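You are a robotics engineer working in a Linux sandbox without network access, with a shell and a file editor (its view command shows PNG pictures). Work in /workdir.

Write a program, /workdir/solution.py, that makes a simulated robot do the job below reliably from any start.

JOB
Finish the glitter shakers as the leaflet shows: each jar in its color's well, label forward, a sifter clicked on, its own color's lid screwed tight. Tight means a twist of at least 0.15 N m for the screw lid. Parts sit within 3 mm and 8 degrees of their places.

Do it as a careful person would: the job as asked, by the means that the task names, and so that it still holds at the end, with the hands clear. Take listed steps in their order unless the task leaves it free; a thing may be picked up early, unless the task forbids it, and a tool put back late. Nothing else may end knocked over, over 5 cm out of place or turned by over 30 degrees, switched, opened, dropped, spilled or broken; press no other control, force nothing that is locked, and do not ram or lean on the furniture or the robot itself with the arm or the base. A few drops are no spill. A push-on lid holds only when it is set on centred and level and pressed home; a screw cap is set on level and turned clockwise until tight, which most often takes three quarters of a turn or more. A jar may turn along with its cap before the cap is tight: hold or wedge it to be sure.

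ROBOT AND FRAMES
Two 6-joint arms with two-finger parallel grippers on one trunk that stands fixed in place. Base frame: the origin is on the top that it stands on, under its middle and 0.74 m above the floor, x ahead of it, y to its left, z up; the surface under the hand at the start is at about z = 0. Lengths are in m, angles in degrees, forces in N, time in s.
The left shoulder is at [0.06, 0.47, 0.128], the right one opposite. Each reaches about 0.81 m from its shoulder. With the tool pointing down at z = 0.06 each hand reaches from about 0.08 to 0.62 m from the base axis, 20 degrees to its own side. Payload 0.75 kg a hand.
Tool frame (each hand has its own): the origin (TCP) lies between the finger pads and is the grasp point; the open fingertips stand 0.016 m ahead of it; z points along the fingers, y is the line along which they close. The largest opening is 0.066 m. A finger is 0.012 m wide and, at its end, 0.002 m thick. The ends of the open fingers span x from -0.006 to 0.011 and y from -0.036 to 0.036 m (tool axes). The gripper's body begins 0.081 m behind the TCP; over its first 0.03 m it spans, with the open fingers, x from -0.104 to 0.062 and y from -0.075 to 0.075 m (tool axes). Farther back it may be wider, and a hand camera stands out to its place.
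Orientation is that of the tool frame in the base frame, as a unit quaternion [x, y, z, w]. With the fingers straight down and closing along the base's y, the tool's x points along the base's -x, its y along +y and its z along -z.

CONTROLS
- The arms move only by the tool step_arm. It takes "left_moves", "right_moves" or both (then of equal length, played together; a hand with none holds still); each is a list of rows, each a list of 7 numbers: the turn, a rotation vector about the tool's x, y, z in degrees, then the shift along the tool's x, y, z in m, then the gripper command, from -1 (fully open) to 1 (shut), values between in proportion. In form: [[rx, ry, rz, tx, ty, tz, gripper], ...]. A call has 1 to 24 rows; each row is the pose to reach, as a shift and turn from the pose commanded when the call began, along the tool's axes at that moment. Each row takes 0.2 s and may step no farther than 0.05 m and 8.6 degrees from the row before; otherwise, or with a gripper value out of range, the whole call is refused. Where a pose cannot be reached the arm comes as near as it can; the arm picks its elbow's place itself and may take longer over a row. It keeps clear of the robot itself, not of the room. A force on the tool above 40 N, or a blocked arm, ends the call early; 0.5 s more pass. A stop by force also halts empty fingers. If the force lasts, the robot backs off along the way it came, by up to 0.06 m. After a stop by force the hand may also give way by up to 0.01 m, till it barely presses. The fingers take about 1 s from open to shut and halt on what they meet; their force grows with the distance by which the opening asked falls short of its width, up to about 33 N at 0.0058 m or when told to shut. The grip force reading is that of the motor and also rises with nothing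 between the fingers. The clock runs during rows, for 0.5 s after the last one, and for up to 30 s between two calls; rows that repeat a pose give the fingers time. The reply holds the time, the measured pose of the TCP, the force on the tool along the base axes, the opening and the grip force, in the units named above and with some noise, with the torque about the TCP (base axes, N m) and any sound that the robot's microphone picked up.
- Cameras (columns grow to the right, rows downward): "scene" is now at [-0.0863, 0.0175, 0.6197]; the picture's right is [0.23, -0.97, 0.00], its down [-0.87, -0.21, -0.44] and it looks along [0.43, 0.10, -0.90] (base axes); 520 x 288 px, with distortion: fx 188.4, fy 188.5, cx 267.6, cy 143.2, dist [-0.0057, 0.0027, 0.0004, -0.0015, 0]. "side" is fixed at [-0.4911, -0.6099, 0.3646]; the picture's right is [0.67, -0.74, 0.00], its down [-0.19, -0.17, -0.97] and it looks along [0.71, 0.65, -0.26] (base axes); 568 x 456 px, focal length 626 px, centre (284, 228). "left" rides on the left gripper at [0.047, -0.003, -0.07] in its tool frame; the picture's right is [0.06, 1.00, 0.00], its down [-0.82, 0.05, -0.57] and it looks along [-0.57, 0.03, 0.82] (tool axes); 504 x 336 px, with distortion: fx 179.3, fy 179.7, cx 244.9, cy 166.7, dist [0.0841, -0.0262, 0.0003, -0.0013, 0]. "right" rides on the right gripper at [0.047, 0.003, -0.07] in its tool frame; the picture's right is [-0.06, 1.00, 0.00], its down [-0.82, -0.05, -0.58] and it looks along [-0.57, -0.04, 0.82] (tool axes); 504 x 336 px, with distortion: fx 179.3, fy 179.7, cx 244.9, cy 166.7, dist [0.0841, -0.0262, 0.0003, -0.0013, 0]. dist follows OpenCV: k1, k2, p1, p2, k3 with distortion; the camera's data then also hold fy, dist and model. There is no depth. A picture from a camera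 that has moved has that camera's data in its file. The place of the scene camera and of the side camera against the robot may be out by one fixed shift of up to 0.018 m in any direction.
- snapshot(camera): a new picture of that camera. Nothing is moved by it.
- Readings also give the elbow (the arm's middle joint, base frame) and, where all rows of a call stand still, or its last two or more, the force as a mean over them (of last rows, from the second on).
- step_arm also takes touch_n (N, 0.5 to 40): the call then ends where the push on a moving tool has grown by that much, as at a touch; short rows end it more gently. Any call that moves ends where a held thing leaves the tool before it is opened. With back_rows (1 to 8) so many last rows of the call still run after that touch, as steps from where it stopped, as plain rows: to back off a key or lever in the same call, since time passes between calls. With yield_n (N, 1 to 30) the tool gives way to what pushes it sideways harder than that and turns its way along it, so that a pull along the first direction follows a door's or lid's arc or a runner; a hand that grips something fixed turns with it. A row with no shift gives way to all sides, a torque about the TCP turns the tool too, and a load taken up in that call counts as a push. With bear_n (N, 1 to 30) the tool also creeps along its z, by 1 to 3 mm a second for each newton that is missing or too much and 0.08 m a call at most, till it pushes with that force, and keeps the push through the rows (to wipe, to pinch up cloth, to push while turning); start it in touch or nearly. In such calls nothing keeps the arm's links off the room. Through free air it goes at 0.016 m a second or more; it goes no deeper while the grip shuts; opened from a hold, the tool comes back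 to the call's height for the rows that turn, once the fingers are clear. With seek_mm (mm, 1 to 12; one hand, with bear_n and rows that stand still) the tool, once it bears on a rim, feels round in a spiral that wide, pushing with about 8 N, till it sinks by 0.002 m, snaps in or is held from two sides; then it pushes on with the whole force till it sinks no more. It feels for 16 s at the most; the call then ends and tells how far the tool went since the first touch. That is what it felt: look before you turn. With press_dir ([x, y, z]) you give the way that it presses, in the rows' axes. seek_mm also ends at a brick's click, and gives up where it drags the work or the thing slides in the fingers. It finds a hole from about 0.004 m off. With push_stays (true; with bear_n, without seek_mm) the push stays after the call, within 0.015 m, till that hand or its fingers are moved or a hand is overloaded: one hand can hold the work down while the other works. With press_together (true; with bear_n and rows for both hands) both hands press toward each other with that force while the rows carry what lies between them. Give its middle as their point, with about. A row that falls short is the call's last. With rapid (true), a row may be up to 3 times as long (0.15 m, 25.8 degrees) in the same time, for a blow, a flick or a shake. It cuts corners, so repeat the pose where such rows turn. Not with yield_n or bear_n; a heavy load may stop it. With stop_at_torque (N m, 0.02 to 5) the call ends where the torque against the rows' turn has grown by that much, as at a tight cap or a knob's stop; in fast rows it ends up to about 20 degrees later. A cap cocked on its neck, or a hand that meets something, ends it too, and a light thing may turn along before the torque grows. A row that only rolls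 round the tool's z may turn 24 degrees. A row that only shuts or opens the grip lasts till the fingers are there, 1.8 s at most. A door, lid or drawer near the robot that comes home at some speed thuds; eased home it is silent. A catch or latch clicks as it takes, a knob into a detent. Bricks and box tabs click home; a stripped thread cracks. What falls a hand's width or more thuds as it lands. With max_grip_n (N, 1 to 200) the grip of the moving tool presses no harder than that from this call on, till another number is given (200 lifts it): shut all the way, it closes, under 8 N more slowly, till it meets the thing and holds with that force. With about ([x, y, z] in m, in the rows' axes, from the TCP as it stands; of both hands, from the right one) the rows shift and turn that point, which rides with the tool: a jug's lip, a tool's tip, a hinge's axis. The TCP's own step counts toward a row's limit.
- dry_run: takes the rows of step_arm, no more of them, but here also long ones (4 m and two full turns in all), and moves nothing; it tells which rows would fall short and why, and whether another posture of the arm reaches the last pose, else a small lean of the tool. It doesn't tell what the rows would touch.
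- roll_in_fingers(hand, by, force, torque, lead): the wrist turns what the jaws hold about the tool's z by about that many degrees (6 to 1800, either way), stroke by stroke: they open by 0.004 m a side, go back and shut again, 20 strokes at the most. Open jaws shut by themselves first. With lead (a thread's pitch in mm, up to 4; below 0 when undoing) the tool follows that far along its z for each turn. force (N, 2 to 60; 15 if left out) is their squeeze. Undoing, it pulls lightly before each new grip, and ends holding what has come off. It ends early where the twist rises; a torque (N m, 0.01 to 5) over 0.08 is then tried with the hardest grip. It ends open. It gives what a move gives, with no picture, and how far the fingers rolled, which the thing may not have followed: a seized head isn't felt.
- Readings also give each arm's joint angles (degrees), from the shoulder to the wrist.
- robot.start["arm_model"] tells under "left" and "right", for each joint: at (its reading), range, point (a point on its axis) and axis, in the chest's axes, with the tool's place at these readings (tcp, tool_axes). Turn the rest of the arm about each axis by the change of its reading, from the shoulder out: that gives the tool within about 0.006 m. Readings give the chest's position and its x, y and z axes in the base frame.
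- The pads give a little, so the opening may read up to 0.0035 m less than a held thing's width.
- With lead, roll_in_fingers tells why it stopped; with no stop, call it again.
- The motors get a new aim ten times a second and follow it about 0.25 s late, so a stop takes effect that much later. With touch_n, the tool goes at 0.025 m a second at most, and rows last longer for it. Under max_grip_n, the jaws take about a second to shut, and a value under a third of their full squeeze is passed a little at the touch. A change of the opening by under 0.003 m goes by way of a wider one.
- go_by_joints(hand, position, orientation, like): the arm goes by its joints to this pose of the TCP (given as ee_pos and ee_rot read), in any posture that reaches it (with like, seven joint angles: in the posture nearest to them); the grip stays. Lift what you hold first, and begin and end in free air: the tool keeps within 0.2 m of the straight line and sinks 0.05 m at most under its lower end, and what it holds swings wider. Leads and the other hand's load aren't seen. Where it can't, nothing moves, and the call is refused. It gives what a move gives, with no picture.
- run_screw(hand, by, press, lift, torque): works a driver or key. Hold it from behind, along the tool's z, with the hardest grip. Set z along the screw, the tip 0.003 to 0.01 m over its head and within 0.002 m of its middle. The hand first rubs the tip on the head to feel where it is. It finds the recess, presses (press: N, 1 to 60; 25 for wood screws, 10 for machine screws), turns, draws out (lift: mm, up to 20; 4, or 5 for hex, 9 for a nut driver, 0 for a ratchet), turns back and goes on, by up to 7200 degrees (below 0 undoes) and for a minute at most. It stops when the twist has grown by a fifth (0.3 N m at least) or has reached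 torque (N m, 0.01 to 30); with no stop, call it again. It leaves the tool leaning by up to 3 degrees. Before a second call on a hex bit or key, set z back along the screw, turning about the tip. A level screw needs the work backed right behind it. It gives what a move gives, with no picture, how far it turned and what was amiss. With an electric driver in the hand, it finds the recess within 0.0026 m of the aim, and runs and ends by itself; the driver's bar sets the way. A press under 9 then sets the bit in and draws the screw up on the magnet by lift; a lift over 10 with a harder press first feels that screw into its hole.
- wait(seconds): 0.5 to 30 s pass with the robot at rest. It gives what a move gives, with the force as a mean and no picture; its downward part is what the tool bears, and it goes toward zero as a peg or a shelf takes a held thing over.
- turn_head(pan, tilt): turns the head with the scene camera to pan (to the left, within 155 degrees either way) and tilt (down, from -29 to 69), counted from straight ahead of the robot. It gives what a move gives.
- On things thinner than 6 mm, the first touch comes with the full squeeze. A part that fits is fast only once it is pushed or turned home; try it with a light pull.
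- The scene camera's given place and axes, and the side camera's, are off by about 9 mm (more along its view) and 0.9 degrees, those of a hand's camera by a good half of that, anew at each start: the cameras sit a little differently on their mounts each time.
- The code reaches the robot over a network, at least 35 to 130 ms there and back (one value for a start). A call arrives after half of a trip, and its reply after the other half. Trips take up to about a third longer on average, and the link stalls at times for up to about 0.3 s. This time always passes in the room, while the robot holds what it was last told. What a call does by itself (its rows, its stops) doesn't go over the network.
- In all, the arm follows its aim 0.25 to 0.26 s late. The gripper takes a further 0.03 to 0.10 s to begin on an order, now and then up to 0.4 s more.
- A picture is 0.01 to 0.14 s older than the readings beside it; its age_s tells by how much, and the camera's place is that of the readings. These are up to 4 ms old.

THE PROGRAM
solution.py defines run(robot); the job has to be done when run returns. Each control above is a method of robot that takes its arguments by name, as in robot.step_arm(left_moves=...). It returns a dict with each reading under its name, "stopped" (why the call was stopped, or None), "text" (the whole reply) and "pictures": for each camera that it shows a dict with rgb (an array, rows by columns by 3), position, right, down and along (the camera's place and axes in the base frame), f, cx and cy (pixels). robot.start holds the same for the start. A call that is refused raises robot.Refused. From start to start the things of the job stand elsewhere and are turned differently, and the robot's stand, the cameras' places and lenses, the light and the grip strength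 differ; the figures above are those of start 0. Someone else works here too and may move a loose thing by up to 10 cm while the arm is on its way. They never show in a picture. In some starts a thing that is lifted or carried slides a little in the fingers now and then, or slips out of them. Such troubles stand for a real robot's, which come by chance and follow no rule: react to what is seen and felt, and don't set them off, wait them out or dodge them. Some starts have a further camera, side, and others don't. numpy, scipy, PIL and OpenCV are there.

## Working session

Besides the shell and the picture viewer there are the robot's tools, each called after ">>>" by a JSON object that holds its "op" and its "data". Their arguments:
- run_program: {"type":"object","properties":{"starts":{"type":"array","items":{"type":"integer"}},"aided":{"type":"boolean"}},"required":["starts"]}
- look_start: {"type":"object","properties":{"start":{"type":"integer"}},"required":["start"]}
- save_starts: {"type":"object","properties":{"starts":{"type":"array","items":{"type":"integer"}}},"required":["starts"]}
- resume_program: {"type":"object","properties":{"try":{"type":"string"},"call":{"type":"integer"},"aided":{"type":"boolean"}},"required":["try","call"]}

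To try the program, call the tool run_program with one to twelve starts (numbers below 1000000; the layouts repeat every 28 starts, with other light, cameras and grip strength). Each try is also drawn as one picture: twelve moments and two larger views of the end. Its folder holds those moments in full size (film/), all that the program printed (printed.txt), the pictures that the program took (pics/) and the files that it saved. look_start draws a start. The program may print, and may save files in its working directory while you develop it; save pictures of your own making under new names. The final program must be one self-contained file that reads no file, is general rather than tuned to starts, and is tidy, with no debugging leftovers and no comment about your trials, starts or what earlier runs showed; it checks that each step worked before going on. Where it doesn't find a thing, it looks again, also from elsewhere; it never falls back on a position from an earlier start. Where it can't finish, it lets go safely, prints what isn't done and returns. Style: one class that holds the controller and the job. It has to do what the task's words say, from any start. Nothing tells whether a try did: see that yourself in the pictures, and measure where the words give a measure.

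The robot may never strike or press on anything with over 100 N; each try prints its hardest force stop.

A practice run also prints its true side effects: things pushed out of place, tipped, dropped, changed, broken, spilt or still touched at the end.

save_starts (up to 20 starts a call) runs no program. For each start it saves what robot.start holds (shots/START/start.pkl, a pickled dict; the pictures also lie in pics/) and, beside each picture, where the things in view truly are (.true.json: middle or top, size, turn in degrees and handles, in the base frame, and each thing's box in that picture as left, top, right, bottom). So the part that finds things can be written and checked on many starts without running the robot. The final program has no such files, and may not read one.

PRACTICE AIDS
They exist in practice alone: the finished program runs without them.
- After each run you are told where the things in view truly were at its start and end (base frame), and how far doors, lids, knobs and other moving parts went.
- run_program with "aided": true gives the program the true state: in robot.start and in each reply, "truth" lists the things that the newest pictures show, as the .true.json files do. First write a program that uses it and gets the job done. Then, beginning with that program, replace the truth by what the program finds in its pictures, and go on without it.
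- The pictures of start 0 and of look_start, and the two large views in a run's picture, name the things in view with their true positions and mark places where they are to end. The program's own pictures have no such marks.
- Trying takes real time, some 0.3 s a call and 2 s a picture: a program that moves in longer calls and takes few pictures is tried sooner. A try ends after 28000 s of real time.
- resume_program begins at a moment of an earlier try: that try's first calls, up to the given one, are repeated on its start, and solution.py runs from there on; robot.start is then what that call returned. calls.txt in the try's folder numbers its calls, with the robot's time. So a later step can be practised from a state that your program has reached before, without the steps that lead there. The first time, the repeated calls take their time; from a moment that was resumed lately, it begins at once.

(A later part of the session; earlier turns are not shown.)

```bash
cd /workdir; cat parts/p9_job.py; cat dev/seq.py; cat dev/t28.py
```

```text
    # -- The job -------------------------------------------------------------------------------

    def is_home(self, kind, index):
        return any(part.seat == index and part.home for part in self.of_kind(kind))

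    def is_due(self, kind, index):
        return not self.is_home(kind, index) and all(self.is_home(earlier, index) for earlier in KINDS[:KINDS.index(kind)])

    def open_tasks(self):
        """The first kind of part that is still to be put home somewhere, and at which wells."""
        for kind in KINDS:
            wells = [index for index in range(4) if self.is_due(kind, index) and self.tries[kind, index] < 30]
            if wells:
                return kind, wells
        return None

    def fetch(self, kind, wells):
        """Get a part for one of these wells into a hand; the least troublesome goes first."""
        for lid in filter(None, (self.seated(kind, index) for index in wells)):
            return self.return_to(lid)
        choices = [(part, index) for index in wells for part in self.loose_parts()
                   if part.kind == kind and part.colour in (None, COLOURS[index])]
        if not choices:
            self.tries.update({(kind, index): 10 for index in wells})
            self.misses = []
            return self.search() if len(self.of_kind(kind)) < 4 else None
        bother = [len(part.spoilt) + 3 * part.caught + self.tries[kind, index] // 6 for part, index in choices]
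        choices = [choice for choice, amount in zip(choices, bother) if amount == min(bother)]
        for part, _ in choices:
            if kind == "jar" and part.tip == UPRIGHT and self.label_turn(part) is None and not part.inspected:
                return self.look_for_label(part)
        grip, part, self.errand = self.choose_grip(choices)
        self.tries[kind, self.errand] += 1 if grip and not part.caught else 3
        if grip:
            return self.take(part, grip)
        drag = self.drag_for(part) if self.leeway else None
        self.leeway = 0.005
        if drag:
            self.drag(part, *drag)
        raise Trouble(f"no hand could get at the {kind}", part.place)

    def choose_grip(self, choices):
        """A grip, its part and its well: straight home if that can be and hasn't failed too often, else by a stopover."""
        part, index = choices[0]
        part.caught = part.caught and bool(self.rim_under(part))
        if part.caught:
            return self.propped_grip(part), part, index
        direct = [(self.direct_grip(*choice), *choice) for choice in choices if self.is_ready(choice[0]) and not choice[0].caught]
        best = max((choice for choice in direct if choice[0]), default=(None, part, index), key=self.preference)
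        if best[0] and len(best[1].spoilt) < 3:
            return best
        others = ((self.stopover_grip(*choice), *choice) for choice in choices if not choice[0].caught)
        return next((choice for choice in others if choice[0]), best)

    def preference(self, choice):
        """Good grips go first, by the hand at work, and so does a jar that teeters on a tray's rim."""
        grip, part, _ = choice
        return grip.merit + 0.01 * (grip.hand == self.working) + 0.04 * bool(part.kind == "jar" and self.rim_under(part))

    def is_ready(self, part):
        return part.tip == UPRIGHT and (part.kind != "jar" or self.label_turn(part) is not None)

    def deliver(self, hand, index):
        """Put the carried part home if the hand can; else, or after a vain attempt, set it down for a better grip."""
        arm, part = self.arms[hand], self.arms[hand].load
        self.tries[part.kind, index] += 1
        yaw, merit = self.fitting(hand, part, arm.hold, index, self.home_yaws(part))
        level = arm.hold[1][2, 2] < -np.cos(8 * DEG)
        if (merit < 0 or arm.pressed or not (level and self.is_ready(part) and self.is_due(part.kind, index))
                or self.tries[part.kind, index] % 7 == 0):
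            self.put_down(hand, index)
        elif part.kind == "jar":
            self.insert(hand, index, yaw)
        elif part.kind == "sifter":
            self.click_on(hand, index, yaw)
        else:
            self.set_on(hand, index, yaw)
            self.screw(hand, part)

    def put_down(self, hand, index):
        arm = self.arms[hand]
        stood = self.stopover(hand, arm.load, arm.hold, index)
        if not stood:
            raise Trouble(f"there is no room to set the {arm.load.kind} down", self.caddy.place)
        self.stand(hand, stood)

    def recover(self, trouble):
        """Get the working hand clear of what it was at, and see how things stand now."""
        hand = self.working
        if hand is None:
            return
        arm, spot = self.arms[hand], self.pose(hand)[0] if trouble.spot is None else trouble.spot
        self.call("wait", seconds=1)
        known = len(self.things)
        if arm.load and self.gap(hand) < GRIPPED[arm.load.kind] / 2:
            self.forget(arm.load)
            arm.load = None
        if not arm.load:
            self.relax(hand)
            self.set_gap(hand, max(self.gap(hand), 0.052))
        self.rise(hand, np.clip(0.13 - self.pose(hand)[0][2], 0.02, 0.06))
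        if not arm.load:
            self.set_gap(hand, OPEN)
        if self.arms[OTHER[hand]].out:
            self.withdraw(OTHER[hand])
        self.look_round(spot)
        if len(self.things) < known and not arm.load:
            self.search()

    def work(self):
        self.survey()
        trouble = None
        for _ in range(160):
            try:
                if trouble:
                    trouble, last = None, trouble
                    self.recover(last)
                if self.working and self.arms[self.working].load:
                    self.deliver(self.working, self.errand)
                elif self.open_tasks():
                    self.fetch(*self.open_tasks())
                else:
                    break
            except Trouble as new:
                print(f"Trying again, as {new}.")
                trouble = new

    def finish(self):
        """Leave the hands empty and clear of the work, and tell what isn't done."""
        try:
            if self.working and self.arms[self.working].load:
                self.put_down(self.working, self.errand)
            self.use(None)
        except Trouble as trouble:
            print(f"A hand isn't clear, as {trouble}.")
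        undone = [f"the {COLOURS[index]} jar's {kind}" if kind != "jar" else f"the {COLOURS[index]} jar"
                  for kind in KINDS for index in range(4) if not self.is_home(kind, index)]
        print("Not in place: " + ", ".join(undone) + "." if undone else "All four shakers are finished.")


def run(robot):
    job = ShakerJob(robot)
    try:
        job.work()
    except Trouble as trouble:
        print(f"Giving up, as {trouble}.")
    job.finish()
"""Replay a run call by call from a saved state."""
import sys; sys.path.insert(0,'/workdir/dev')
from lib import *; from replay import *
np.set_printoptions(precision=2,suppress=True,linewidth=200)
class Seq(Replay):
    def __getattr__(s,name):
        def f(**k):
            if s.log[s.n][0]!=name: raise StopIteration('%d: %s vs %s'%(s.n+1,name,s.log[s.n][0]))
            s.n+=1
            if isinstance(s.log[s.n-1][2],str): raise Refused(s.log[s.n-1][2])
            return s.reply(s.n-1)
        return f
    def snapshot(s,camera): return s.__getattr__('snapshot')()
def at(run,n,cls=ShakerJob):
    R=Seq(run); J=cls(R); vars(J).update(pickle.load(open(R.run+'/state%04d.pkl'%n,'rb'))); R.n=n
    J.state=next(r for _,_,r in R.log[n-1::-1] if not isinstance(r,str) and 'left_ee_pos' in r); return J
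from seq import *
for n in sorted(int(f[-8:-4]) for f in glob.glob('/workdir/runs/023_start233/state*.pkl'))[1:4]:
    J=at('023_start233',n)
    for p in J.loose_parts():
        if p.kind=='jar':
            g=J.direct_grip(p,COLOURS.index(p.colour))
            print(n,p.colour,p.place*1e3,p.yaw/DEG,bool(J.rim_under(p)),J.label_turn(p),g and (g.hand,g.merit,g.room,g.gap))
```

```bash
cd /workdir; cat parts/p6_plan.py
```

```text
    # -- Planning ------------------------------------------------------------------------------

    def within_reach(self, hand, places, axes):
        joints = self.joints_for(hand, places, axes)
        return ((joints > JOINT_LOW) & (joints < JOINT_HIGH)).all(-1)

    def clearance(self, hand, places, axes, gap, but=(), load=None):
        """The room left round the hand, its forearm and a load (kind, hold) at each pose; -1 if out of reach."""
        balls = own = hand_balls(gap)
        if load:
            carried, (place, frame) = part_balls(load[0]), load[1]
            balls = np.vstack([balls, np.c_[carried[:, :3] @ frame.T + place, carried[:, 3]]])
        solids = self.obstacles(but)
        if all(arm.out for arm in self.arms.values()):
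            solids += self.arm_solids(OTHER[hand], self.read_joints(OTHER[hand]))
        points = places[..., None, :] + balls[:, :3] @ transposed(axes)
        room = (distance_to(near(solids, points, 0.07), points) - balls[:, 3]).min(-1)
        bulk = balls[:, 2] < -0.04
        room = np.minimum(room, (points[..., bulk, 2] - balls[bulk, 3]).min(-1))
        place, tool, joints, _ = forward(self.joints_for(hand, places, axes))
        points = place[..., None, :] + own[:, :3] @ transposed(tool)
        guard = near([cylinder(-SHOULDER[hand] * UP, *BASE_GUARD)], points, 0.08)
        room = np.minimum(room, (distance_to(guard, points) - own[:, 3] - np.minimum(own[:, 3] / 2, 0.009)).min(-1) + self.leeway)
        forearm = SHOULDER[hand] + np.linspace([0.1, 0.9], [0.6, 0.4], 6) @ joints[..., [2, 4], :]
        room = np.minimum(room, distance_to(robot_solids()[:2], forearm).min(-1) - 0.055)
        return np.where(self.within_reach(hand, places, axes), np.minimum(room, 0.025), -1)

    def column(self, hand, places, axes, rises, gap, but, load=None):
        """The least room on the way straight up from each of these poses."""
        ways = places[..., None, :] + np.array(rises)[:, None] * UP
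        return self.clearance(hand, ways, np.repeat(axes[..., None, :, :], len(rises), -3), gap, but, load).min(-1)

    def comfort(self, hand, places, axes):
        """A small bonus for poses with the wrist near its middle and the arm neither folded nor stretched."""
        joints = self.joints_for(hand, places, axes)
        radius = norm((places - SHOULDER[hand])[..., :2])
        return (-0.001 * ((joints[..., [3, 5]] / np.pi) ** 2) @ [8, 1]
                - 0.02 * np.maximum(np.abs(radius - 0.36) - 0.14, 0))

    def raised(self, hand, place, axes, height, radius=1.0):
        """That pose, at least that high, and drawn in to a radius round the shoulder and into reach."""
        out = (place - SHOULDER[hand]) * [1, 1, 0]
        radii = np.maximum(min(norm(out), radius), 0.2 if height > place[2] + 0.08 else 0) - np.arange(70) * 0.004
        places = SHOULDER[hand] * [1, 1, 0] + out / norm(out) * radii[:, None] + UP * max(place[2], height)
        return places[np.argmax(self.within_reach(hand, places, axes))], axes

    def find_way(self, hand, start, goal):
        """Of a few ways over the things, the lowest that leaves room; by how much it falls short; its least room."""
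        arm, best = self.arms[hand], None
        for radius in (1.0, 0.42, 0.3):
            for height in (0, 0.07, 0.1, 0.13, 0.16, 0.2, 0.24, 0.3):
                stops = [start, self.raised(hand, *start, height), self.raised(hand, *start, height, radius),
                         self.raised(hand, *goal, height, radius), self.raised(hand, *goal, height), goal]
                legs = [self.route(hand, a, b, 0.012) for a, b in zip(stops, stops[1:])]
                places, axes = (np.vstack([start[k][None]] + [leg[k] for leg in legs]) for k in (0, 1))
                room = self.clearance(hand, places, axes, self.gap(hand), load=arm.load and (arm.load.kind, arm.hold))
                if arm.load:
                    middles = places + apply(axes, arm.hold[0] + arm.hold[1][:, 2] * HEIGHT[arm.load.kind] / 2)
                    room = np.minimum(room, middles[:, 2] - max(HEIGHT[arm.load.kind], WIDTH[arm.load.kind]) / 2 + 0.01)
                swept = np.cumsum(np.r_[0, norm(np.diff(places[:, :2], axis=0)) + 0.05 * norm(np.diff(axes[..., 0], axis=0))])
                needed = np.minimum(room[0] + 0.25 * swept, room[-1] + 0.25 * (swept[-1] - swept))
                lack = (np.minimum(needed - 0.002, 0.022) - room).max()
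                if best is None or lack < best[1]:
                    best = stops, lack, room.min()
                if lack <= 0:
                    return best
        return best

    def cross(self, hand, place, axes):
        """Take the tool to a pose by a way that keeps it and its load clear of everything."""
        stops, lack, room = self.find_way(hand, self.pose(hand), (place, axes))
        if lack > 0.003 and room < 0.004:
            raise Trouble(f"the {hand} hand finds no clear way")
        places, frames = [], []
        for a, b in zip(stops, stops[1:]):
            if norm(a[0] - b[0]) + norm(a[1] - b[1]).max() > 1e-4:
                leg = self.route(hand, a, b, 0.035)
                places += [*leg[0], b[0]]
                frames += [*leg[1], b[1]]
        if places:
            self.drive(hand, np.array(places[:-1]), np.array(frames[:-1]))

    def use(self, hand):
        """Make a hand, or none, the working one; the other swings out to its own side."""
        for other, arm in self.arms.items():
            if other != hand and arm.out:
                self.cross(other, *station(other, *PARKED, 0.25))
            arm.out = arm.out and other == hand
        self.working = hand
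        if hand:
            self.arms[hand].out = True

    def travel(self, hand, place, axes):
        self.use(hand)
        self.cross(hand, place, axes)

    def grip_pose(self, grip, part):
        return tool_for(grip.hold, part.place, upright(part.yaw + grip.turn, part.tip))

    def grip_room(self, hand, part, places, axes, gap):
        """The room that the fingers have on their way down to a part and while they shut."""
        return np.minimum(self.column(hand, places, axes, [0, 0.01, 0.025, HOVER[part.kind]], gap, [part]),
                          self.clearance(hand, places, axes, WIDTH[part.kind], [part]))

    def grips(self, hand, part, pitches):
        """The ways in which a hand can take a part, best first. Pitches count from the part's own axis."""
        count = 1 if part.tip == ON_SIDE else 4 if part.kind == "jar" else 24
        turns, found = np.arange(count) * 2 * np.pi / count, []
        spots = [(height, GRIP_DEPTH[part.kind]) for height in GRIP_HEIGHTS[part.kind]]
        spots += LYING_JAR_GRIPS if part.kind == "jar" and part.tip else []
        for pitch, (rank, (height, depth)) in product(pitches, enumerate(spots)):
            tool = downward(np.pi if part.tip and pitch < 0 else 0, pitch * DEG)
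            level = height + 0.005 * abs(tool[0, 2])
            hold = hold_for(part.kind, tool, HEIGHT[part.kind] - level if part.tip == UPSIDE_DOWN else level, depth)
            places, axes = tool_for(hold, part.place, upright(part.yaw + turns, part.tip))
            if not self.within_reach(hand, places, axes).any():
                continue
            merit = self.comfort(hand, places, axes) - 0.0001 * abs(pitch) - 0.007 * min(rank, 1)
            for spoilt in part.spoilt:
                alike = (axes[:, :, 1] @ spoilt.closing) ** 8 * (1 if spoilt.height == height else 0.3)
                merit -= 0.008 * alike + 0.002 * (spoilt.hand == hand)
            for spare in (0.018, 0.008):
                room = self.grip_room(hand, part, places, axes, WIDTH[part.kind] + spare)
                found += [Record(hand=hand, hold=hold, height=height, turn=turns[k], gap=WIDTH[part.kind] + spare,
                                 closing=axes[k, :, 1], room=room[k], merit=merit[k] + min(room[k], 0.008) + 0.3 * spare)
                          for k in np.flatnonzero(room > 0.0005)]
        return sorted(found, key=lambda grip: -grip.merit)

    def fitting(self, hand, part, hold, index, yaws):
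        """The best of these yaws for a part so held to be put home at that well, and its merit (below 0 if none)."""
        places, axes = tool_for(hold, self.seat_of(part.kind, index), upright(yaws))
        stack = [part] + [thing for thing in self.things if thing.seat == index]
        rim = WELL_DEPTH if part.kind == "jar" else HEIGHT[part.kind] * 0.85
        room = self.column(hand, places, axes, [0, rim, rim + 0.008], WIDTH[part.kind] + 0.009, stack)
        strays = [body for other in self.loose_parts() if other is not part for body in solids_of(other)]
        if distance_to(strays, self.seat_of("jar", index) + UP * 0.045) < 0.024:
            return yaws[0], -1
        ease = sum(self.within_reach(hand, places + shift, axes) for shift in (apply(axes, PEEK[part.kind]), UP * 0.05))
        merit = np.where(room > 0.001, 0.01 + 0.005 * ease + np.minimum(room, 0.012) + self.comfort(hand, places, axes), -1)
        return yaws[merit.argmax()], merit.max()

    def home_yaws(self, part, turn=0.0):
        """The yaws at which a part, its frame turned by that much, may be put home."""
        if part.kind != "jar":
            return np.arange(24) * np.pi / 12
        return np.array([self.caddy.yaw - (self.label_turn(part) or 0) + turn])

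    def direct_grip(self, part, index):
        """The best grip with which one hand can both take a part and put it home, if there is one."""
        best = None
        for hand in HANDS:
            for grip in self.grips(hand, part, [0])[:8 if part.kind == "jar" else 1]:
                merit = self.fitting(hand, part, grip.hold, index, self.home_yaws(part, grip.turn))[1]
                grip.merit += merit
                if merit > 0 and (best is None or grip.merit > best.merit):
                    best = grip
        return best

    def stopover(self, hand, part, hold, index):
        """The part as it could be set down on a free spot for a better grip, a quarter turn more upright if it can be."""
        tip = part.tip - 1 if part.tip and (upright(0, part.tip - 1) @ hold[1][2])[2] < -0.5 else part.tip
        plain = hold_for(part.kind, downward(0), GRIP_HEIGHTS[part.kind][0])
        yaws = self.caddy.yaw + np.arange(24) * np.pi / 12
        takers = [taker for taker in HANDS if self.fitting(taker, part, plain, index, yaws[::6])[1] > 0]
        spots = level_grid([0.06, -0.45], [0.5, 0.45], 0.015).reshape(-1, 3)
        free = distance_to(self.obstacles([part]) + [footprint(tray) for tray in self.of_kind("tray")], spots + UP * 0.005)
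        strain = {name: np.maximum(np.abs(norm((spots - SHOULDER[name])[:, :2]) - 0.37) - 0.12, 0) for name in HANDS}
        merit = np.minimum(free, 0.1 if tip else 0.07) - 0.05 * norm(spots - part.place) - 0.5 * strain[hand]
        if part.tip == UPRIGHT and takers:
            merit -= 0.5 * np.min([strain[taker] for taker in takers], axis=0)
        for spot in spots[np.argsort(-np.where(free > 0.035, merit, -9))[:60]]:
            frames = upright(yaws, tip)
            feet = spot + UP * (WIDTH if tip == ON_SIDE else HEIGHT)[part.kind] / 2 - frames[..., 2] * HEIGHT[part.kind] / 2
            places, axes = tool_for(hold, feet, frames)
            room = self.column(hand, places, axes, [0, 0.02, 0.05], WIDTH[part.kind] + 0.012, [part], (part.kind, hold))
            for best in np.argsort(-np.minimum(room, 0.015) - self.comfort(hand, places, axes))[:8 if tip else 1]:
                stood = Record(**{**vars(part), "place": feet[best], "yaw": yaws[best], "tip": tip, "spoilt": []})
                if room[best] > 0.003 and (part.tip and not tip or self.onward_grip(part, stood, index)):
                    return stood
        return None

    def onward_grip(self, part, stood, index):
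        """A grip that takes a part on once it rests elsewhere: home if it stands, else more upright."""
        things, self.things = self.things, [stood if thing is part else thing for thing in self.things]
        if stood.tip == UPRIGHT:
            grip = self.direct_grip(stood, index)
        else:
            grip = next((grip for hand in HANDS for grip in self.grips(hand, stood, PITCHES[stood.tip][0]) if grip.room > 0.004), None)
        self.things = things
        return grip

    def drag_for(self, part):
        """A hand, its pose with the shut fingertips on top of a part, and a short shift toward the most room."""
        balls, shifts = part_balls(part.kind), 0.035 * heading(np.arange(16) * np.pi / 8)
        points = balls[:, :3] @ axes_of(part).T + part.place
        room = (distance_to(self.obstacles([part]), points + shifts[:, None]) - balls[:, 3]).min(-1)
        shift = shifts[np.argmax(np.minimum(room, 0.04) - 0.1 * norm(part.place + shifts - [0.25, 0, 0]))]
        top = middle_of(part) + UP * (WIDTH if part.tip == ON_SIDE else HEIGHT)[part.kind] / 2
        axes = downward(*np.array(list(product(np.arange(24) * np.pi / 12, np.array([0, 20, -20]) * DEG))).T)
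        places, options = top - axes @ [0.004, 0, TIP], []
        for hand in HANDS:
            room = np.min([self.column(hand, places + way, axes, [0, 0.04], 0, [part]) for way in (0, shift)], axis=0)
            merit = np.minimum(room, 0.01) + self.comfort(hand, places, axes) - 0.02 * axes[:, 2, 2]
            options += [(merit[k], hand, places[k], axes[k], shift) for k in np.flatnonzero(room > 0)]
        return max(options, key=lambda option: option[0])[1:] if options else None

    def rim_under(self, part):
        """The tray on whose rim a part sits and the way across that rim, if it sits on one."""
        for tray in self.of_kind("tray"):
            for number, rim in enumerate(solids_of(tray)):
                if distance_to([rim], part.place) < WIDTH[part.kind] / 2 - 0.002:
                    return tray, axes_of(tray)[:, number // 2]
        return None

    def props(self, hand, tray, part):
        """Poses in which a hand can hold a tray down, each with its leverage against a pull on that part."""
        half, frame = np.array(tray.half), axes_of(tray)
        at, spots = (part.place - tray.place) @ frame, level_grid(0.015 - half, half - 0.015, 0.01).reshape(-1, 3)
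        leverage = np.min([(half - side * spots[:, :2]) / np.maximum(half - side * at[:2], 0.01) for side in (-1, 1)], (0, 2))
        spots, found = tray.place + spots @ frame.T + UP * TRAY_FLOOR, []
        for pitch, roll in product((0, 20, 35, 45, 55), (0, 90, -90)):
            axes = downward(bearing(spots - SHOULDER[hand]), pitch * DEG) @ turn(2, roll * DEG)
            ways = (spots - axes @ GRIP_POINT["sifter"])[:, None] - axes[:, None, :, 2] * [[0], [0.03], [0.07]]
            room = self.clearance(hand, ways, np.repeat(axes[:, None], 3, 1), 0).min(1)
            found += [Record(way=ways[k], axes=axes[k], leverage=leverage[k])
                      for k in np.flatnonzero((room > 0.004) & (leverage > 0.3))]
        return sorted(found, key=lambda prop: -prop.leverage)

    def propped_grip(self, part):
        """The best grip across the rim that a part sticks on, with room for the other hand to hold the tray down."""
        (tray, across), options, shut = self.rim_under(part), [], hand_balls(0)
        for hand in HANDS:
            props = self.props(OTHER[hand], tray, part)
            balls = np.array([prop.way[:, None] + shut[:, :3] @ prop.axes.T for prop in props]).reshape(-1, 3, len(shut), 3)
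            grips = [grip for grip in self.grips(hand, part, PITCHES[UPRIGHT][0]) if abs(grip.closing @ across) > 0.85]
            for grip in grips[:25]:
                arm = self.arm_solids(hand, self.joints_for(hand, *self.grip_pose(grip, part)))
                for k in np.flatnonzero((distance_to(arm, balls) - shut[:, 3]).min((1, 2)) > 0.004)[:1]:
                    grip.prop = props[k]
                    grip.merit += 0.01 * props[k].leverage + 0.02 * abs(grip.closing @ across)
                    options.append(grip)
        return max(options, key=lambda grip: grip.merit, default=None)

    def stopover_grip(self, part, index):
        """The best grip with which a part can be taken to a stopover, if there is one."""
        for pitches in PITCHES[part.tip]:
            grips = [grip for hand in HANDS for grip in self.grips(hand, part, pitches)[:4]]
            for grip in sorted(grips, key=lambda grip: -grip.merit):
                if self.stopover(grip.hand, part, grip.hold, index):
                    return grip
        return None
```

```bash
cd /workdir; cat parts/p5_survey.py parts/p7_look.py; ls runs/025_start254 | head -30; grep -n 'TRUE' runs/025_start254/out.txt | head -5
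```

```text
    # -- Finding the things --------------------------------------------------------------------

    def survey(self):
        """Look the table over, calibrate the robot on the furniture, and find the parts."""
        for hand in HANDS:
            self.glide(hand, *station(hand, *PARKED, 0.25))
        views = [self.find_furniture()]
        for hand in HANDS:
            sweep = self.sweep(hand, 0.22)
            self.calibrate(hand, sweep)
            views += sweep
        self.aim_views(views)
        self.face_caddy(views)
        self.set_place(self.of_kind("leaflet")[0], *find_leaflet(views[0]))
        self.sight_all(views, self.things, 0.008)
        self.heaps = [find_wall(views[0], self.screens(views[0]))]
        self.heaps += find_heaps(views[0], self.screens(views[0]) + [footprint(tray) for tray in self.of_kind("tray")])
        self.find_parts(views, TABLE, fallen=False)

    def overview(self, pan=0, tilt=62):
        self.use(None)
        self.call("turn_head", pan=pan, tilt=tilt)
        return self.picture("scene")

    def sweep(self, hand, height, aside=0):
        poses = [station(hand, inward + aside, *rest, height) for inward, *rest in SWEEP]
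        return [self.view_from(hand, pose) for pose in poses if self.clearance(hand, *pose, OPEN) > 0.01]

    def view_from(self, hand, pose):
        self.travel(hand, *pose)
        return self.picture(hand)

    def find_furniture(self):
        """Find the caddy, the trays and the leaflet with the head's camera; gives the view that shows them."""
        for pan, tilt in ((0, 62), (15, 55), (-15, 55), (0, 48)):
            view, self.things = self.overview(pan, tilt), []
            for kind, half in (("caddy", CADDY[:2]), ("tray", TRAYS[0]), ("tray", TRAYS[1])):
                place, yaw, merit = find_level(view, Record(kind=kind, half=half), np.arange(-180, 0, 3) * DEG,
                                               TABLE.mean(0), (TABLE[1] - TABLE[0]) / 2, map(footprint, self.things))
                if merit > 0.4:
                    self.add_thing(kind, place, yaw, half=half)
            if len(self.things) == 3:
                break
        if not self.of_kind("caddy"):
            raise Trouble("the caddy is nowhere to be seen")
        self.caddy = self.of_kind("caddy")[0]
        self.sight_all([view], self.things)
        self.add_thing("leaflet", *find_leaflet(view))
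        return view

    def best_views(self, views, things):
        pairs = [(view, thing) for view in views for thing in things]
        return sorted(pairs, key=lambda pair: -self.visible_outline(*pair)[1] * sharpness(pair[0], pair[1].place))

    def fit_afar(self, view, thing, reach, turns):
        """As fit, for the caddy or a tray that may lie far from where it is expected."""
        found = Record(**vars(thing))
        found.place, found.yaw, _ = find_level(view, thing, thing.yaw + turns * DEG, thing.place[:2], reach)
        edges, share = self.visible_outline(view, found, [thing, *self.of_kind(*KINDS)])
        if share < 0.3:
            return None
        fit = fit_outline(view, edges, found.place, axes_of(found), [0.01] * 3 + [3 * DEG] * 3, (8, 6, 4, 3, 2, 1.5, 1.5))
        return fit if fit.share > 0.7 else None

    def calibrate(self, hand, views):
        """Find an arm's errors from how the furniture and its own fingers lie in its views."""
        found = 0
        for view, thing in self.best_views(views, self.of_kind("caddy", "tray"))[:10]:
            self.aim_views([view])
            fit = self.fit_afar(view, thing, 0.03 if found else 0.07, np.arange(-12, 13, 2))
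            if fit:
                self.keep_sighting(view, thing.mark, fit)
                self.adjust(4)
                found += 1
        self.aim_views(views)
        self.sight_fingers(hand, views)
        self.adjust()

    def side_tint(self, view, thing, axes, middle, half_width, half_height):
        """How much a view counts for a patch that faces along -y of these axes, and the patch's tint."""
        x, z = np.meshgrid(np.linspace(-half_width, half_width, 11), np.linspace(-half_height, half_height, 7))
        points = thing.place + (middle + np.stack([x, 0 * x, z], -1).reshape(-1, 3)) @ axes.T
        ray, pixels = points.mean(0) - view.place, project(view, points)
        facing = ray @ axes[:, 1] / norm(ray)
        seen = in_picture(view, pixels) & (facing > 0.17)
        if seen.mean() > 0.7:
            seen &= ~hidden(view.place, points, self.screens(view, [thing]))
        if seen.mean() < 0.7:
            return 0, np.zeros(2)
        size = norm(ray) / view.focal[0] / np.sqrt(facing)
        return np.clip((0.0042 - size) / 0.0015, 0, 1), np.median(tint(sample(view.smooth, pixels[seen])), 0)

    def face_caddy(self, views):
        """Turn the caddy's frame so that its -y side is the one with stickers, which are bluer than wood."""
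        evidence = 0
        for view in views:
            for sign, axes in ((1, axes_of(self.caddy)), (-1, turn(2, self.caddy.yaw + np.pi))):
                for index in (1, 2, 3):
                    middle = well_offset(index) + [0, -CADDY[1], CADDY[2] / 2]
                    weight, colour = self.side_tint(view, self.caddy, axes, middle, 0.012, 0.006)
                    evidence += sign * weight * (0.25 - (colour - view.cast) @ [1, -1])
        if evidence < -0.3:
            self.set_place(self.caddy, self.caddy.place, self.caddy.yaw + np.pi)

    def print_contrast(self, view, jar, axes):
        """How much darker than the gaps between them the lines of a label are on a jar's -y side."""
        x, z = np.broadcast_arrays(np.linspace(-0.009, 0.009, 19), np.add.outer(PRINT_HEIGHTS, np.arange(-5, 6) / 2000)[..., None])
        points = jar.place + np.stack([x, 0 * x - JAR_HALF, z], -1) @ axes.T
        level = np.log(sample(view.smooth, project(view, points)).mean((2, 3)) + 12)
        darker = (level[:-2:2] + level[2::2]) / 2 - level[1::2]
        return np.minimum(darker[0], darker[1] + darker[2]).max()

    def read_label(self, view, jar):
        """Add what a view says on which side of a jar bears the label. On white, only print proves it."""
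        way = np.array(LABEL_TINT[jar.colour])
        for side in range(4):
            axes = turn(2, jar.yaw + side * np.pi / 2)
            upper, label = self.side_tint(view, jar, axes, [0, -JAR_HALF, 0.05], 0.011, 0.007)
            lower, plain = self.side_tint(view, jar, axes, [0, -JAR_HALF, 0.0175], 0.011, 0.0065)
            evidence = np.clip((label - plain) @ way / (way @ way) - 0.45, -0.45, 0.45)
            if jar.colour == "white":
                evidence = min(evidence, 20 * max(self.print_contrast(view, jar, axes) - 0.015, 0))
            jar.label[side] += min(upper, lower) * evidence

    def label_turn(self, jar):
        """How far round from a jar's -y side its label is, or None while that is in doubt."""
        second, best = np.sort(jar.label)[-2:]
        return jar.label.argmax() * np.pi / 2 if best - second > 0.35 and best > -0.2 else None

    def examine(self, views, part, but=()):
        """Move a part to where it fits the views best nearby, and note how well it fits and is seen."""
        weights = [sharpness(view, middle_of(part)) for view in views]
        views = [(view, weight) for view, weight in zip(views, weights) if weight > 0.3 * np.sort(weights)[-4:].mean()]
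        coarse = np.arange(-10, 11, 10) if part.tip == ON_SIDE else np.arange(-45, 45, 9) if part.kind == "jar" else [0]
        for step, turns in ((0.002, coarse), (0.0007, [-4, 0, 4] if len(coarse) > 1 else [0])):
            shifts, fits = step * level_grid([-2, -2], [3, 3], 1).reshape(-1, 3), []
            for yaw in part.yaw + np.array(turns) * DEG:
                trial = resting(part.kind, part.tip, self.floor_under(part), yaw)
                total, weights = np.zeros(len(shifts)), 0
                for view, weight in views:
                    edges, share = self.visible_outline(view, trial, but)
                    if share > 0.35:
                        total += weight * share * agreement(view, edges, trial.place + shifts, axes_of(trial), 0)
                        weights += weight * share
                fits.append((total.max() / (weights + 0.15), weights, trial.place + shifts[total.argmax()], yaw))
            merit, part.seen, part.place, part.yaw = max(fits, key=lambda fit: fit[0])
        doubts = sum(kind == part.kind and tip == part.tip and norm(place - part.place) < 0.015 for kind, tip, place in self.misses)
        part.merit = merit / LEAST_MERIT[part.kind][part.tip % 2] * 0.8**doubts
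        return part

    def colour_costs(self, views, part):
        """How far a part's tint is from that of each colour."""
        middle = part.place + UP * HEIGHT[part.kind] if part.tip == UPRIGHT else middle_of(part)
        points = middle + level_grid([-0.009] * 2, [0.01] * 2, 0.003).reshape(-1, 3)
        total, weights = np.zeros(2), 1e-6
        for view in views:
            pixels = project(view, points)
            if in_picture(view, pixels).all() and not hidden(view.place, points, self.screens(view, [part])).any():
                colours = sample(view.smooth, pixels)
                weight = sharpness(view, middle) * (0.1 if np.median(colours.max(1)) > 250 else 1)
                total, weights = total + weight * (np.median(tint(colours), 0) - view.cast), weights + weight
        return norm(total / weights - [TINT[colour] for colour in COLOURS]) ** 2

    def room_for(self, part):
        solids = self.obstacles(self.of_kind("tray"))
        return distance_to(solids, middle_of(part)) > (0.003 if part.tip == ON_SIDE else 0.012)

    def candidates(self, views, region, fallen):
        """The missing parts as they may be in a region: upright on the table or, if fallen, lying or on the caddy too."""
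        grids, screens = [level_grid(*region, 0.002)], self.obstacles(self.of_kind("tray"))
        if fallen:
            half = np.abs(axes_of(self.caddy)[:2, :2]) @ CADDY[:2] + 0.05
            grids.append(level_grid(self.caddy.place[:2] - half, self.caddy.place[:2] + half, 0.002) + UP * CADDY[2])
        for kind in KINDS:
            missing = 4 - len(self.of_kind(kind))
            for grid, tip in product(grids, (UPRIGHT, ON_SIDE) if fallen else (UPRIGHT,)) if missing else ():
                for spot, yaw in likely_places(views, grid, kind, tip, screens, 2 * missing + 3):
                    yield resting(kind, tip, spot, yaw)
        if fallen and len(self.of_kind("jar")) < 4:
            yield from (resting("jar", UPRIGHT, self.seat_of("jar", index), self.caddy.yaw) for index in range(4))

    def find_parts(self, views, region, fallen):
        """Add the missing parts that these views show in a region of the table."""
        trials = [self.examine(views, trial) for trial in self.candidates(views, region, fallen) if self.room_for(trial)]
        found = []
        for trial in sorted(trials, key=lambda trial: -trial.merit):
            if trial.merit > 1 and len(self.of_kind(trial.kind)) < 4 and self.room_for(trial):
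                found.append(self.add_thing(trial.kind, trial.place, trial.yaw, trial.tip))
        self.sight_all(views, found)
        for kind in ("jar", "lid"):
            parts = [part for part in found if part.kind == kind]
            free = [k for k, colour in enumerate(COLOURS) if all(part.colour != colour for part in self.of_kind(kind))]
            costs = np.array([self.colour_costs(views, part)[free] for part in parts]).reshape(len(parts), len(free))
            for row, column in zip(*linear_sum_assignment(costs)):
                parts[row].colour = COLOURS[free[column]]
        for jar in self.of_kind("jar"):
            if jar.tip == UPRIGHT and any(jar is part for part in found):
                for view in views:
                    self.read_label(view, jar)

    # -- Looking closely, and looking again ----------------------------------------------------

    def locate(self, view, thing, reach):
        """Fix anew where a thing is, from a close view; False if that doesn't show it within reach."""
        fit = self.fit(view, thing, reach)
        if not fit or fit.merit < (0.5 if thing.kind == "jar" or thing.tip == ON_SIDE else 0.58):
            return False
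        doubt = 0.0015 + norm((fit.place - thing.place)[:2])
        self.keep_sighting(view, thing.mark, fit)
        self.adjust()
        self.loosen(thing, doubt)
        self.keep_sighting(view, thing.mark, fit)
        self.adjust()
        self.aim_views([view])
        return True

    def miss(self, thing):
        """A thing isn't where it should be. A part that keeps missing from its seat is searched for elsewhere."""
        thing.missed += 1
        self.misses.append((thing.kind, thing.tip, thing.place))
        if thing.seat is not None and thing.missed > 2:
            self.forget(thing)
        raise Trouble(f"the {thing.kind} isn't where it was", thing.place)

    def is_wrong_way_up(self, view, part):
        """Whether a close view belies which end of a sifter or lid is up: the open one shows the inner edge of its wall."""
        if part.kind == "jar" or part.tip == ON_SIDE:
            return False
        top = middle_of(part) + UP * HEIGHT[part.kind] / 2
        hollow = agreement(view, ring(RADIUS[part.kind] - 0.0026, 0), top, np.eye(3), 0)
        return hollow > 0.38 if part.tip == UPRIGHT else hollow < 0.2

    def see_load(self, view):
        """Measure how the carried part lies in the fingers, along which it may have slid."""
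        arm, (place, axes) = self.arms[view.name], view.tool
        local = Record(**{**vars(view), "place": (view.place - place) @ axes, "axes": axes.T @ view.axes})
        kind, (foot, frame) = arm.load.kind, arm.hold
        edges = silhouette(kind, (local.place - foot) @ frame)
        depths = np.arange(-4, min(1000 * HEIGHT[kind], 28))
        slides = np.array(list(product(np.arange(-4, 5), np.arange(-2, 3) * 0.7, depths))) / 1000
        foot = foot + slides[np.argmax(agreement(local, edges, foot + slides, frame, 1.0) - norm(slides * [25, 25, 5]))]
        edges = silhouette(kind, (local.place - foot) @ frame)
        edges = edges[in_picture(local, drawn(local, edges, foot, frame)[1])]
        if len(edges) > 14:
            fit = fit_outline(local, edges, foot, frame, [0.0015, 0.0005, 0.003, 1e-4, 1e-4, 1e-4])
            if fit.share > 0.45:
                arm.hold = fit.place, frame

    def sticks(self, hand, part):
        """Whether a hollow part that sat on a tray's rim has stayed down or has brought the tray up with it."""
        if part.kind == "jar" or not self.rim_under(part):
            return False
        tray, view = self.rim_under(part)[0], self.picture(hand)
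        edges = self.visible_outline(view, tray)[0]
        edges = edges[norm(edges[:, :3] - (part.place - tray.place) @ axes_of(tray)) < 0.12]
        lifts = np.linspace(0, self.load_pose(hand)[0][2] - part.place[2], 12)
        if lifts[-1] < 0.007 or not len(edges):
            return lifts[-1] < 0.007
        fits = agreement(view, edges, tray.place + np.outer(lifts, UP), axes_of(tray), 1)
        return fits[:2].max() < fits.max() - 0.1

    def look_for_label(self, jar):
        """Look at a jar's sides until it is clear which one bears the label."""
        jar.inspected = True
        yaws = jar.yaw + np.pi / 2 + np.tile(np.arange(12) * np.pi / 6, 2)
        places = jar.place + UP * 0.135 - heading(yaws) * np.repeat([0.1, 0.05], 12)[:, None]
        poses = [(hand, place, axes) for hand in HANDS for place, axes in zip(places, downward(yaws))
                 if self.clearance(hand, place, axes, self.gap(hand)) > 0.015]
        outward = heading(jar.yaw + np.arange(-1, 3) * np.pi / 2)
        patches = jar.place + outward * JAR_HALF + UP * np.array([0.0175, 0.05])[:, None, None]

        def gain(pose):
            eye = self.camera_on(*pose)[0]
            facing = ((eye - patches[1]) * outward).sum(1) / norm(eye - patches[1])
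            seen = ~hidden(eye, patches, self.obstacles([jar, *self.of_kind("tray")])).any(0)
            doubtful = jar.label > jar.label.max() - 0.36
            return np.clip(facing - 0.2, 0, 0.2) @ (seen & doubtful) - 0.05 * norm(pose[1] - self.pose(pose[0])[0])

        for _ in range(4):
            poses.sort(key=gain)
            if self.label_turn(jar) is not None or not poses or gain(poses[-1]) < 0:
                break
            hand, *pose = poses.pop()
            view = self.view_from(hand, pose)
            if not self.locate(view, jar, 0.012):
                self.miss(jar)
            self.read_label(view, jar)

    def look_round(self, spot):
        """Look at the table round a spot from several sides and bring the model up to date."""
        hand = min(HANDS, key=lambda hand: (not self.arms[hand].load, norm(spot - SHOULDER[hand])))
        arm, out = self.arms[hand], spot - SHOULDER[hand]
        inward, radius = -SIDE[hand] * bearing(out) / DEG, norm(out[:2])
        poses = [station(hand, inward + aside, np.clip(radius + farther, 0.2, 0.44), wrist, 0.19)
                 for aside, farther, wrist in ((0, 0.05, 160), (-8, 0, 90), (0, -0.05, 0), (8, 0, -90))]
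        views = [self.view_from(hand, pose) for pose in poses
                 if self.clearance(hand, *pose, OPEN, load=arm.load and (arm.load.kind, arm.hold)) > 0.01]
        self.take_stock(views, np.clip(spot[:2] + np.array([[-0.2], [0.2]]), *TABLE))

    def search(self):
        """Look the whole table over again, from other places each time."""
        self.searches += 1
        height, aside = ((0.24, -20), (0.18, -10), (0.15, 6))[self.searches % 3]
        views = [self.overview(aside)]
        for hand in HANDS:
            views += self.sweep(hand, height, aside)
        self.take_stock(views, TABLE)

    def take_stock(self, views, region):
        """Check the model against new views: what has moved is found again, what has gone is forgotten."""
        if not views:
            return
        for thing in self.of_kind("caddy", "tray"):
            self.check_furniture([view for view, _ in self.best_views(views, [thing])[:2]], thing)
        for part in self.loose_parts():
            trial = self.examine(views, Record(**vars(part)), [part])
            if trial.seen > 0.5 and trial.merit < 0.9:
                self.forget(part)
            elif trial.merit > 1:
                self.set_place(part, trial.place, part.yaw + wrap(trial.yaw - part.yaw, np.pi / 2), part.tip, 0.005)
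        self.sight_all(views, self.loose_parts())
        self.find_parts(views, region, fallen=True)

    def check_furniture(self, views, thing):
        """Find the caddy or a tray again; what sits in the caddy goes with it."""
        views = [view for view in views if self.visible_outline(view, thing)[1] > 0.15]
        if not any(self.locate(view, thing, 0.01) for view in views):
            for fit in filter(None, (self.fit_afar(view, thing, 0.12, np.arange(-40, 41, 2)) for view in views)):
                self.set_place(thing, fit.place * [1, 1, 0], bearing(fit.axes[:, 0]), doubt=0.005)
        if thing is self.caddy:
            for part in [part for kind in KINDS for part in self.of_kind(kind) if part.seat is not None]:
                self.set_place(part, self.seat_of(part.kind, part.seat), self.home_yaws(part)[0], doubt=0.002)
calls.txt
film
film.png
log.pkl
out.txt
pics
printed.txt
solution.py
state0136.pkl
state0160.pkl
state0226.pkl
state0256.pkl
state0323.pkl
state0355.pkl
state0428.pkl
state0452.pkl
state0472.pkl
state0491.pkl
state0510.pkl
state0528.pkl
state0547.pkl
state0565.pkl
18:#215 305s   TRUE jar left off [ 1.   -0.87] gap 1 tilt 1 yaw -2 load [-0.49  0.3   0.46]
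38:#306 423s   TRUE jar right off [1.   0.64] gap 4 tilt 1 yaw 3 load [-0.86 -0.02  0.69]
58:#399 550s   TRUE jar right off [-1.02  1.87] gap 5 tilt 0 yaw 0 load [ 0.26 -0.06 -0.12]
```

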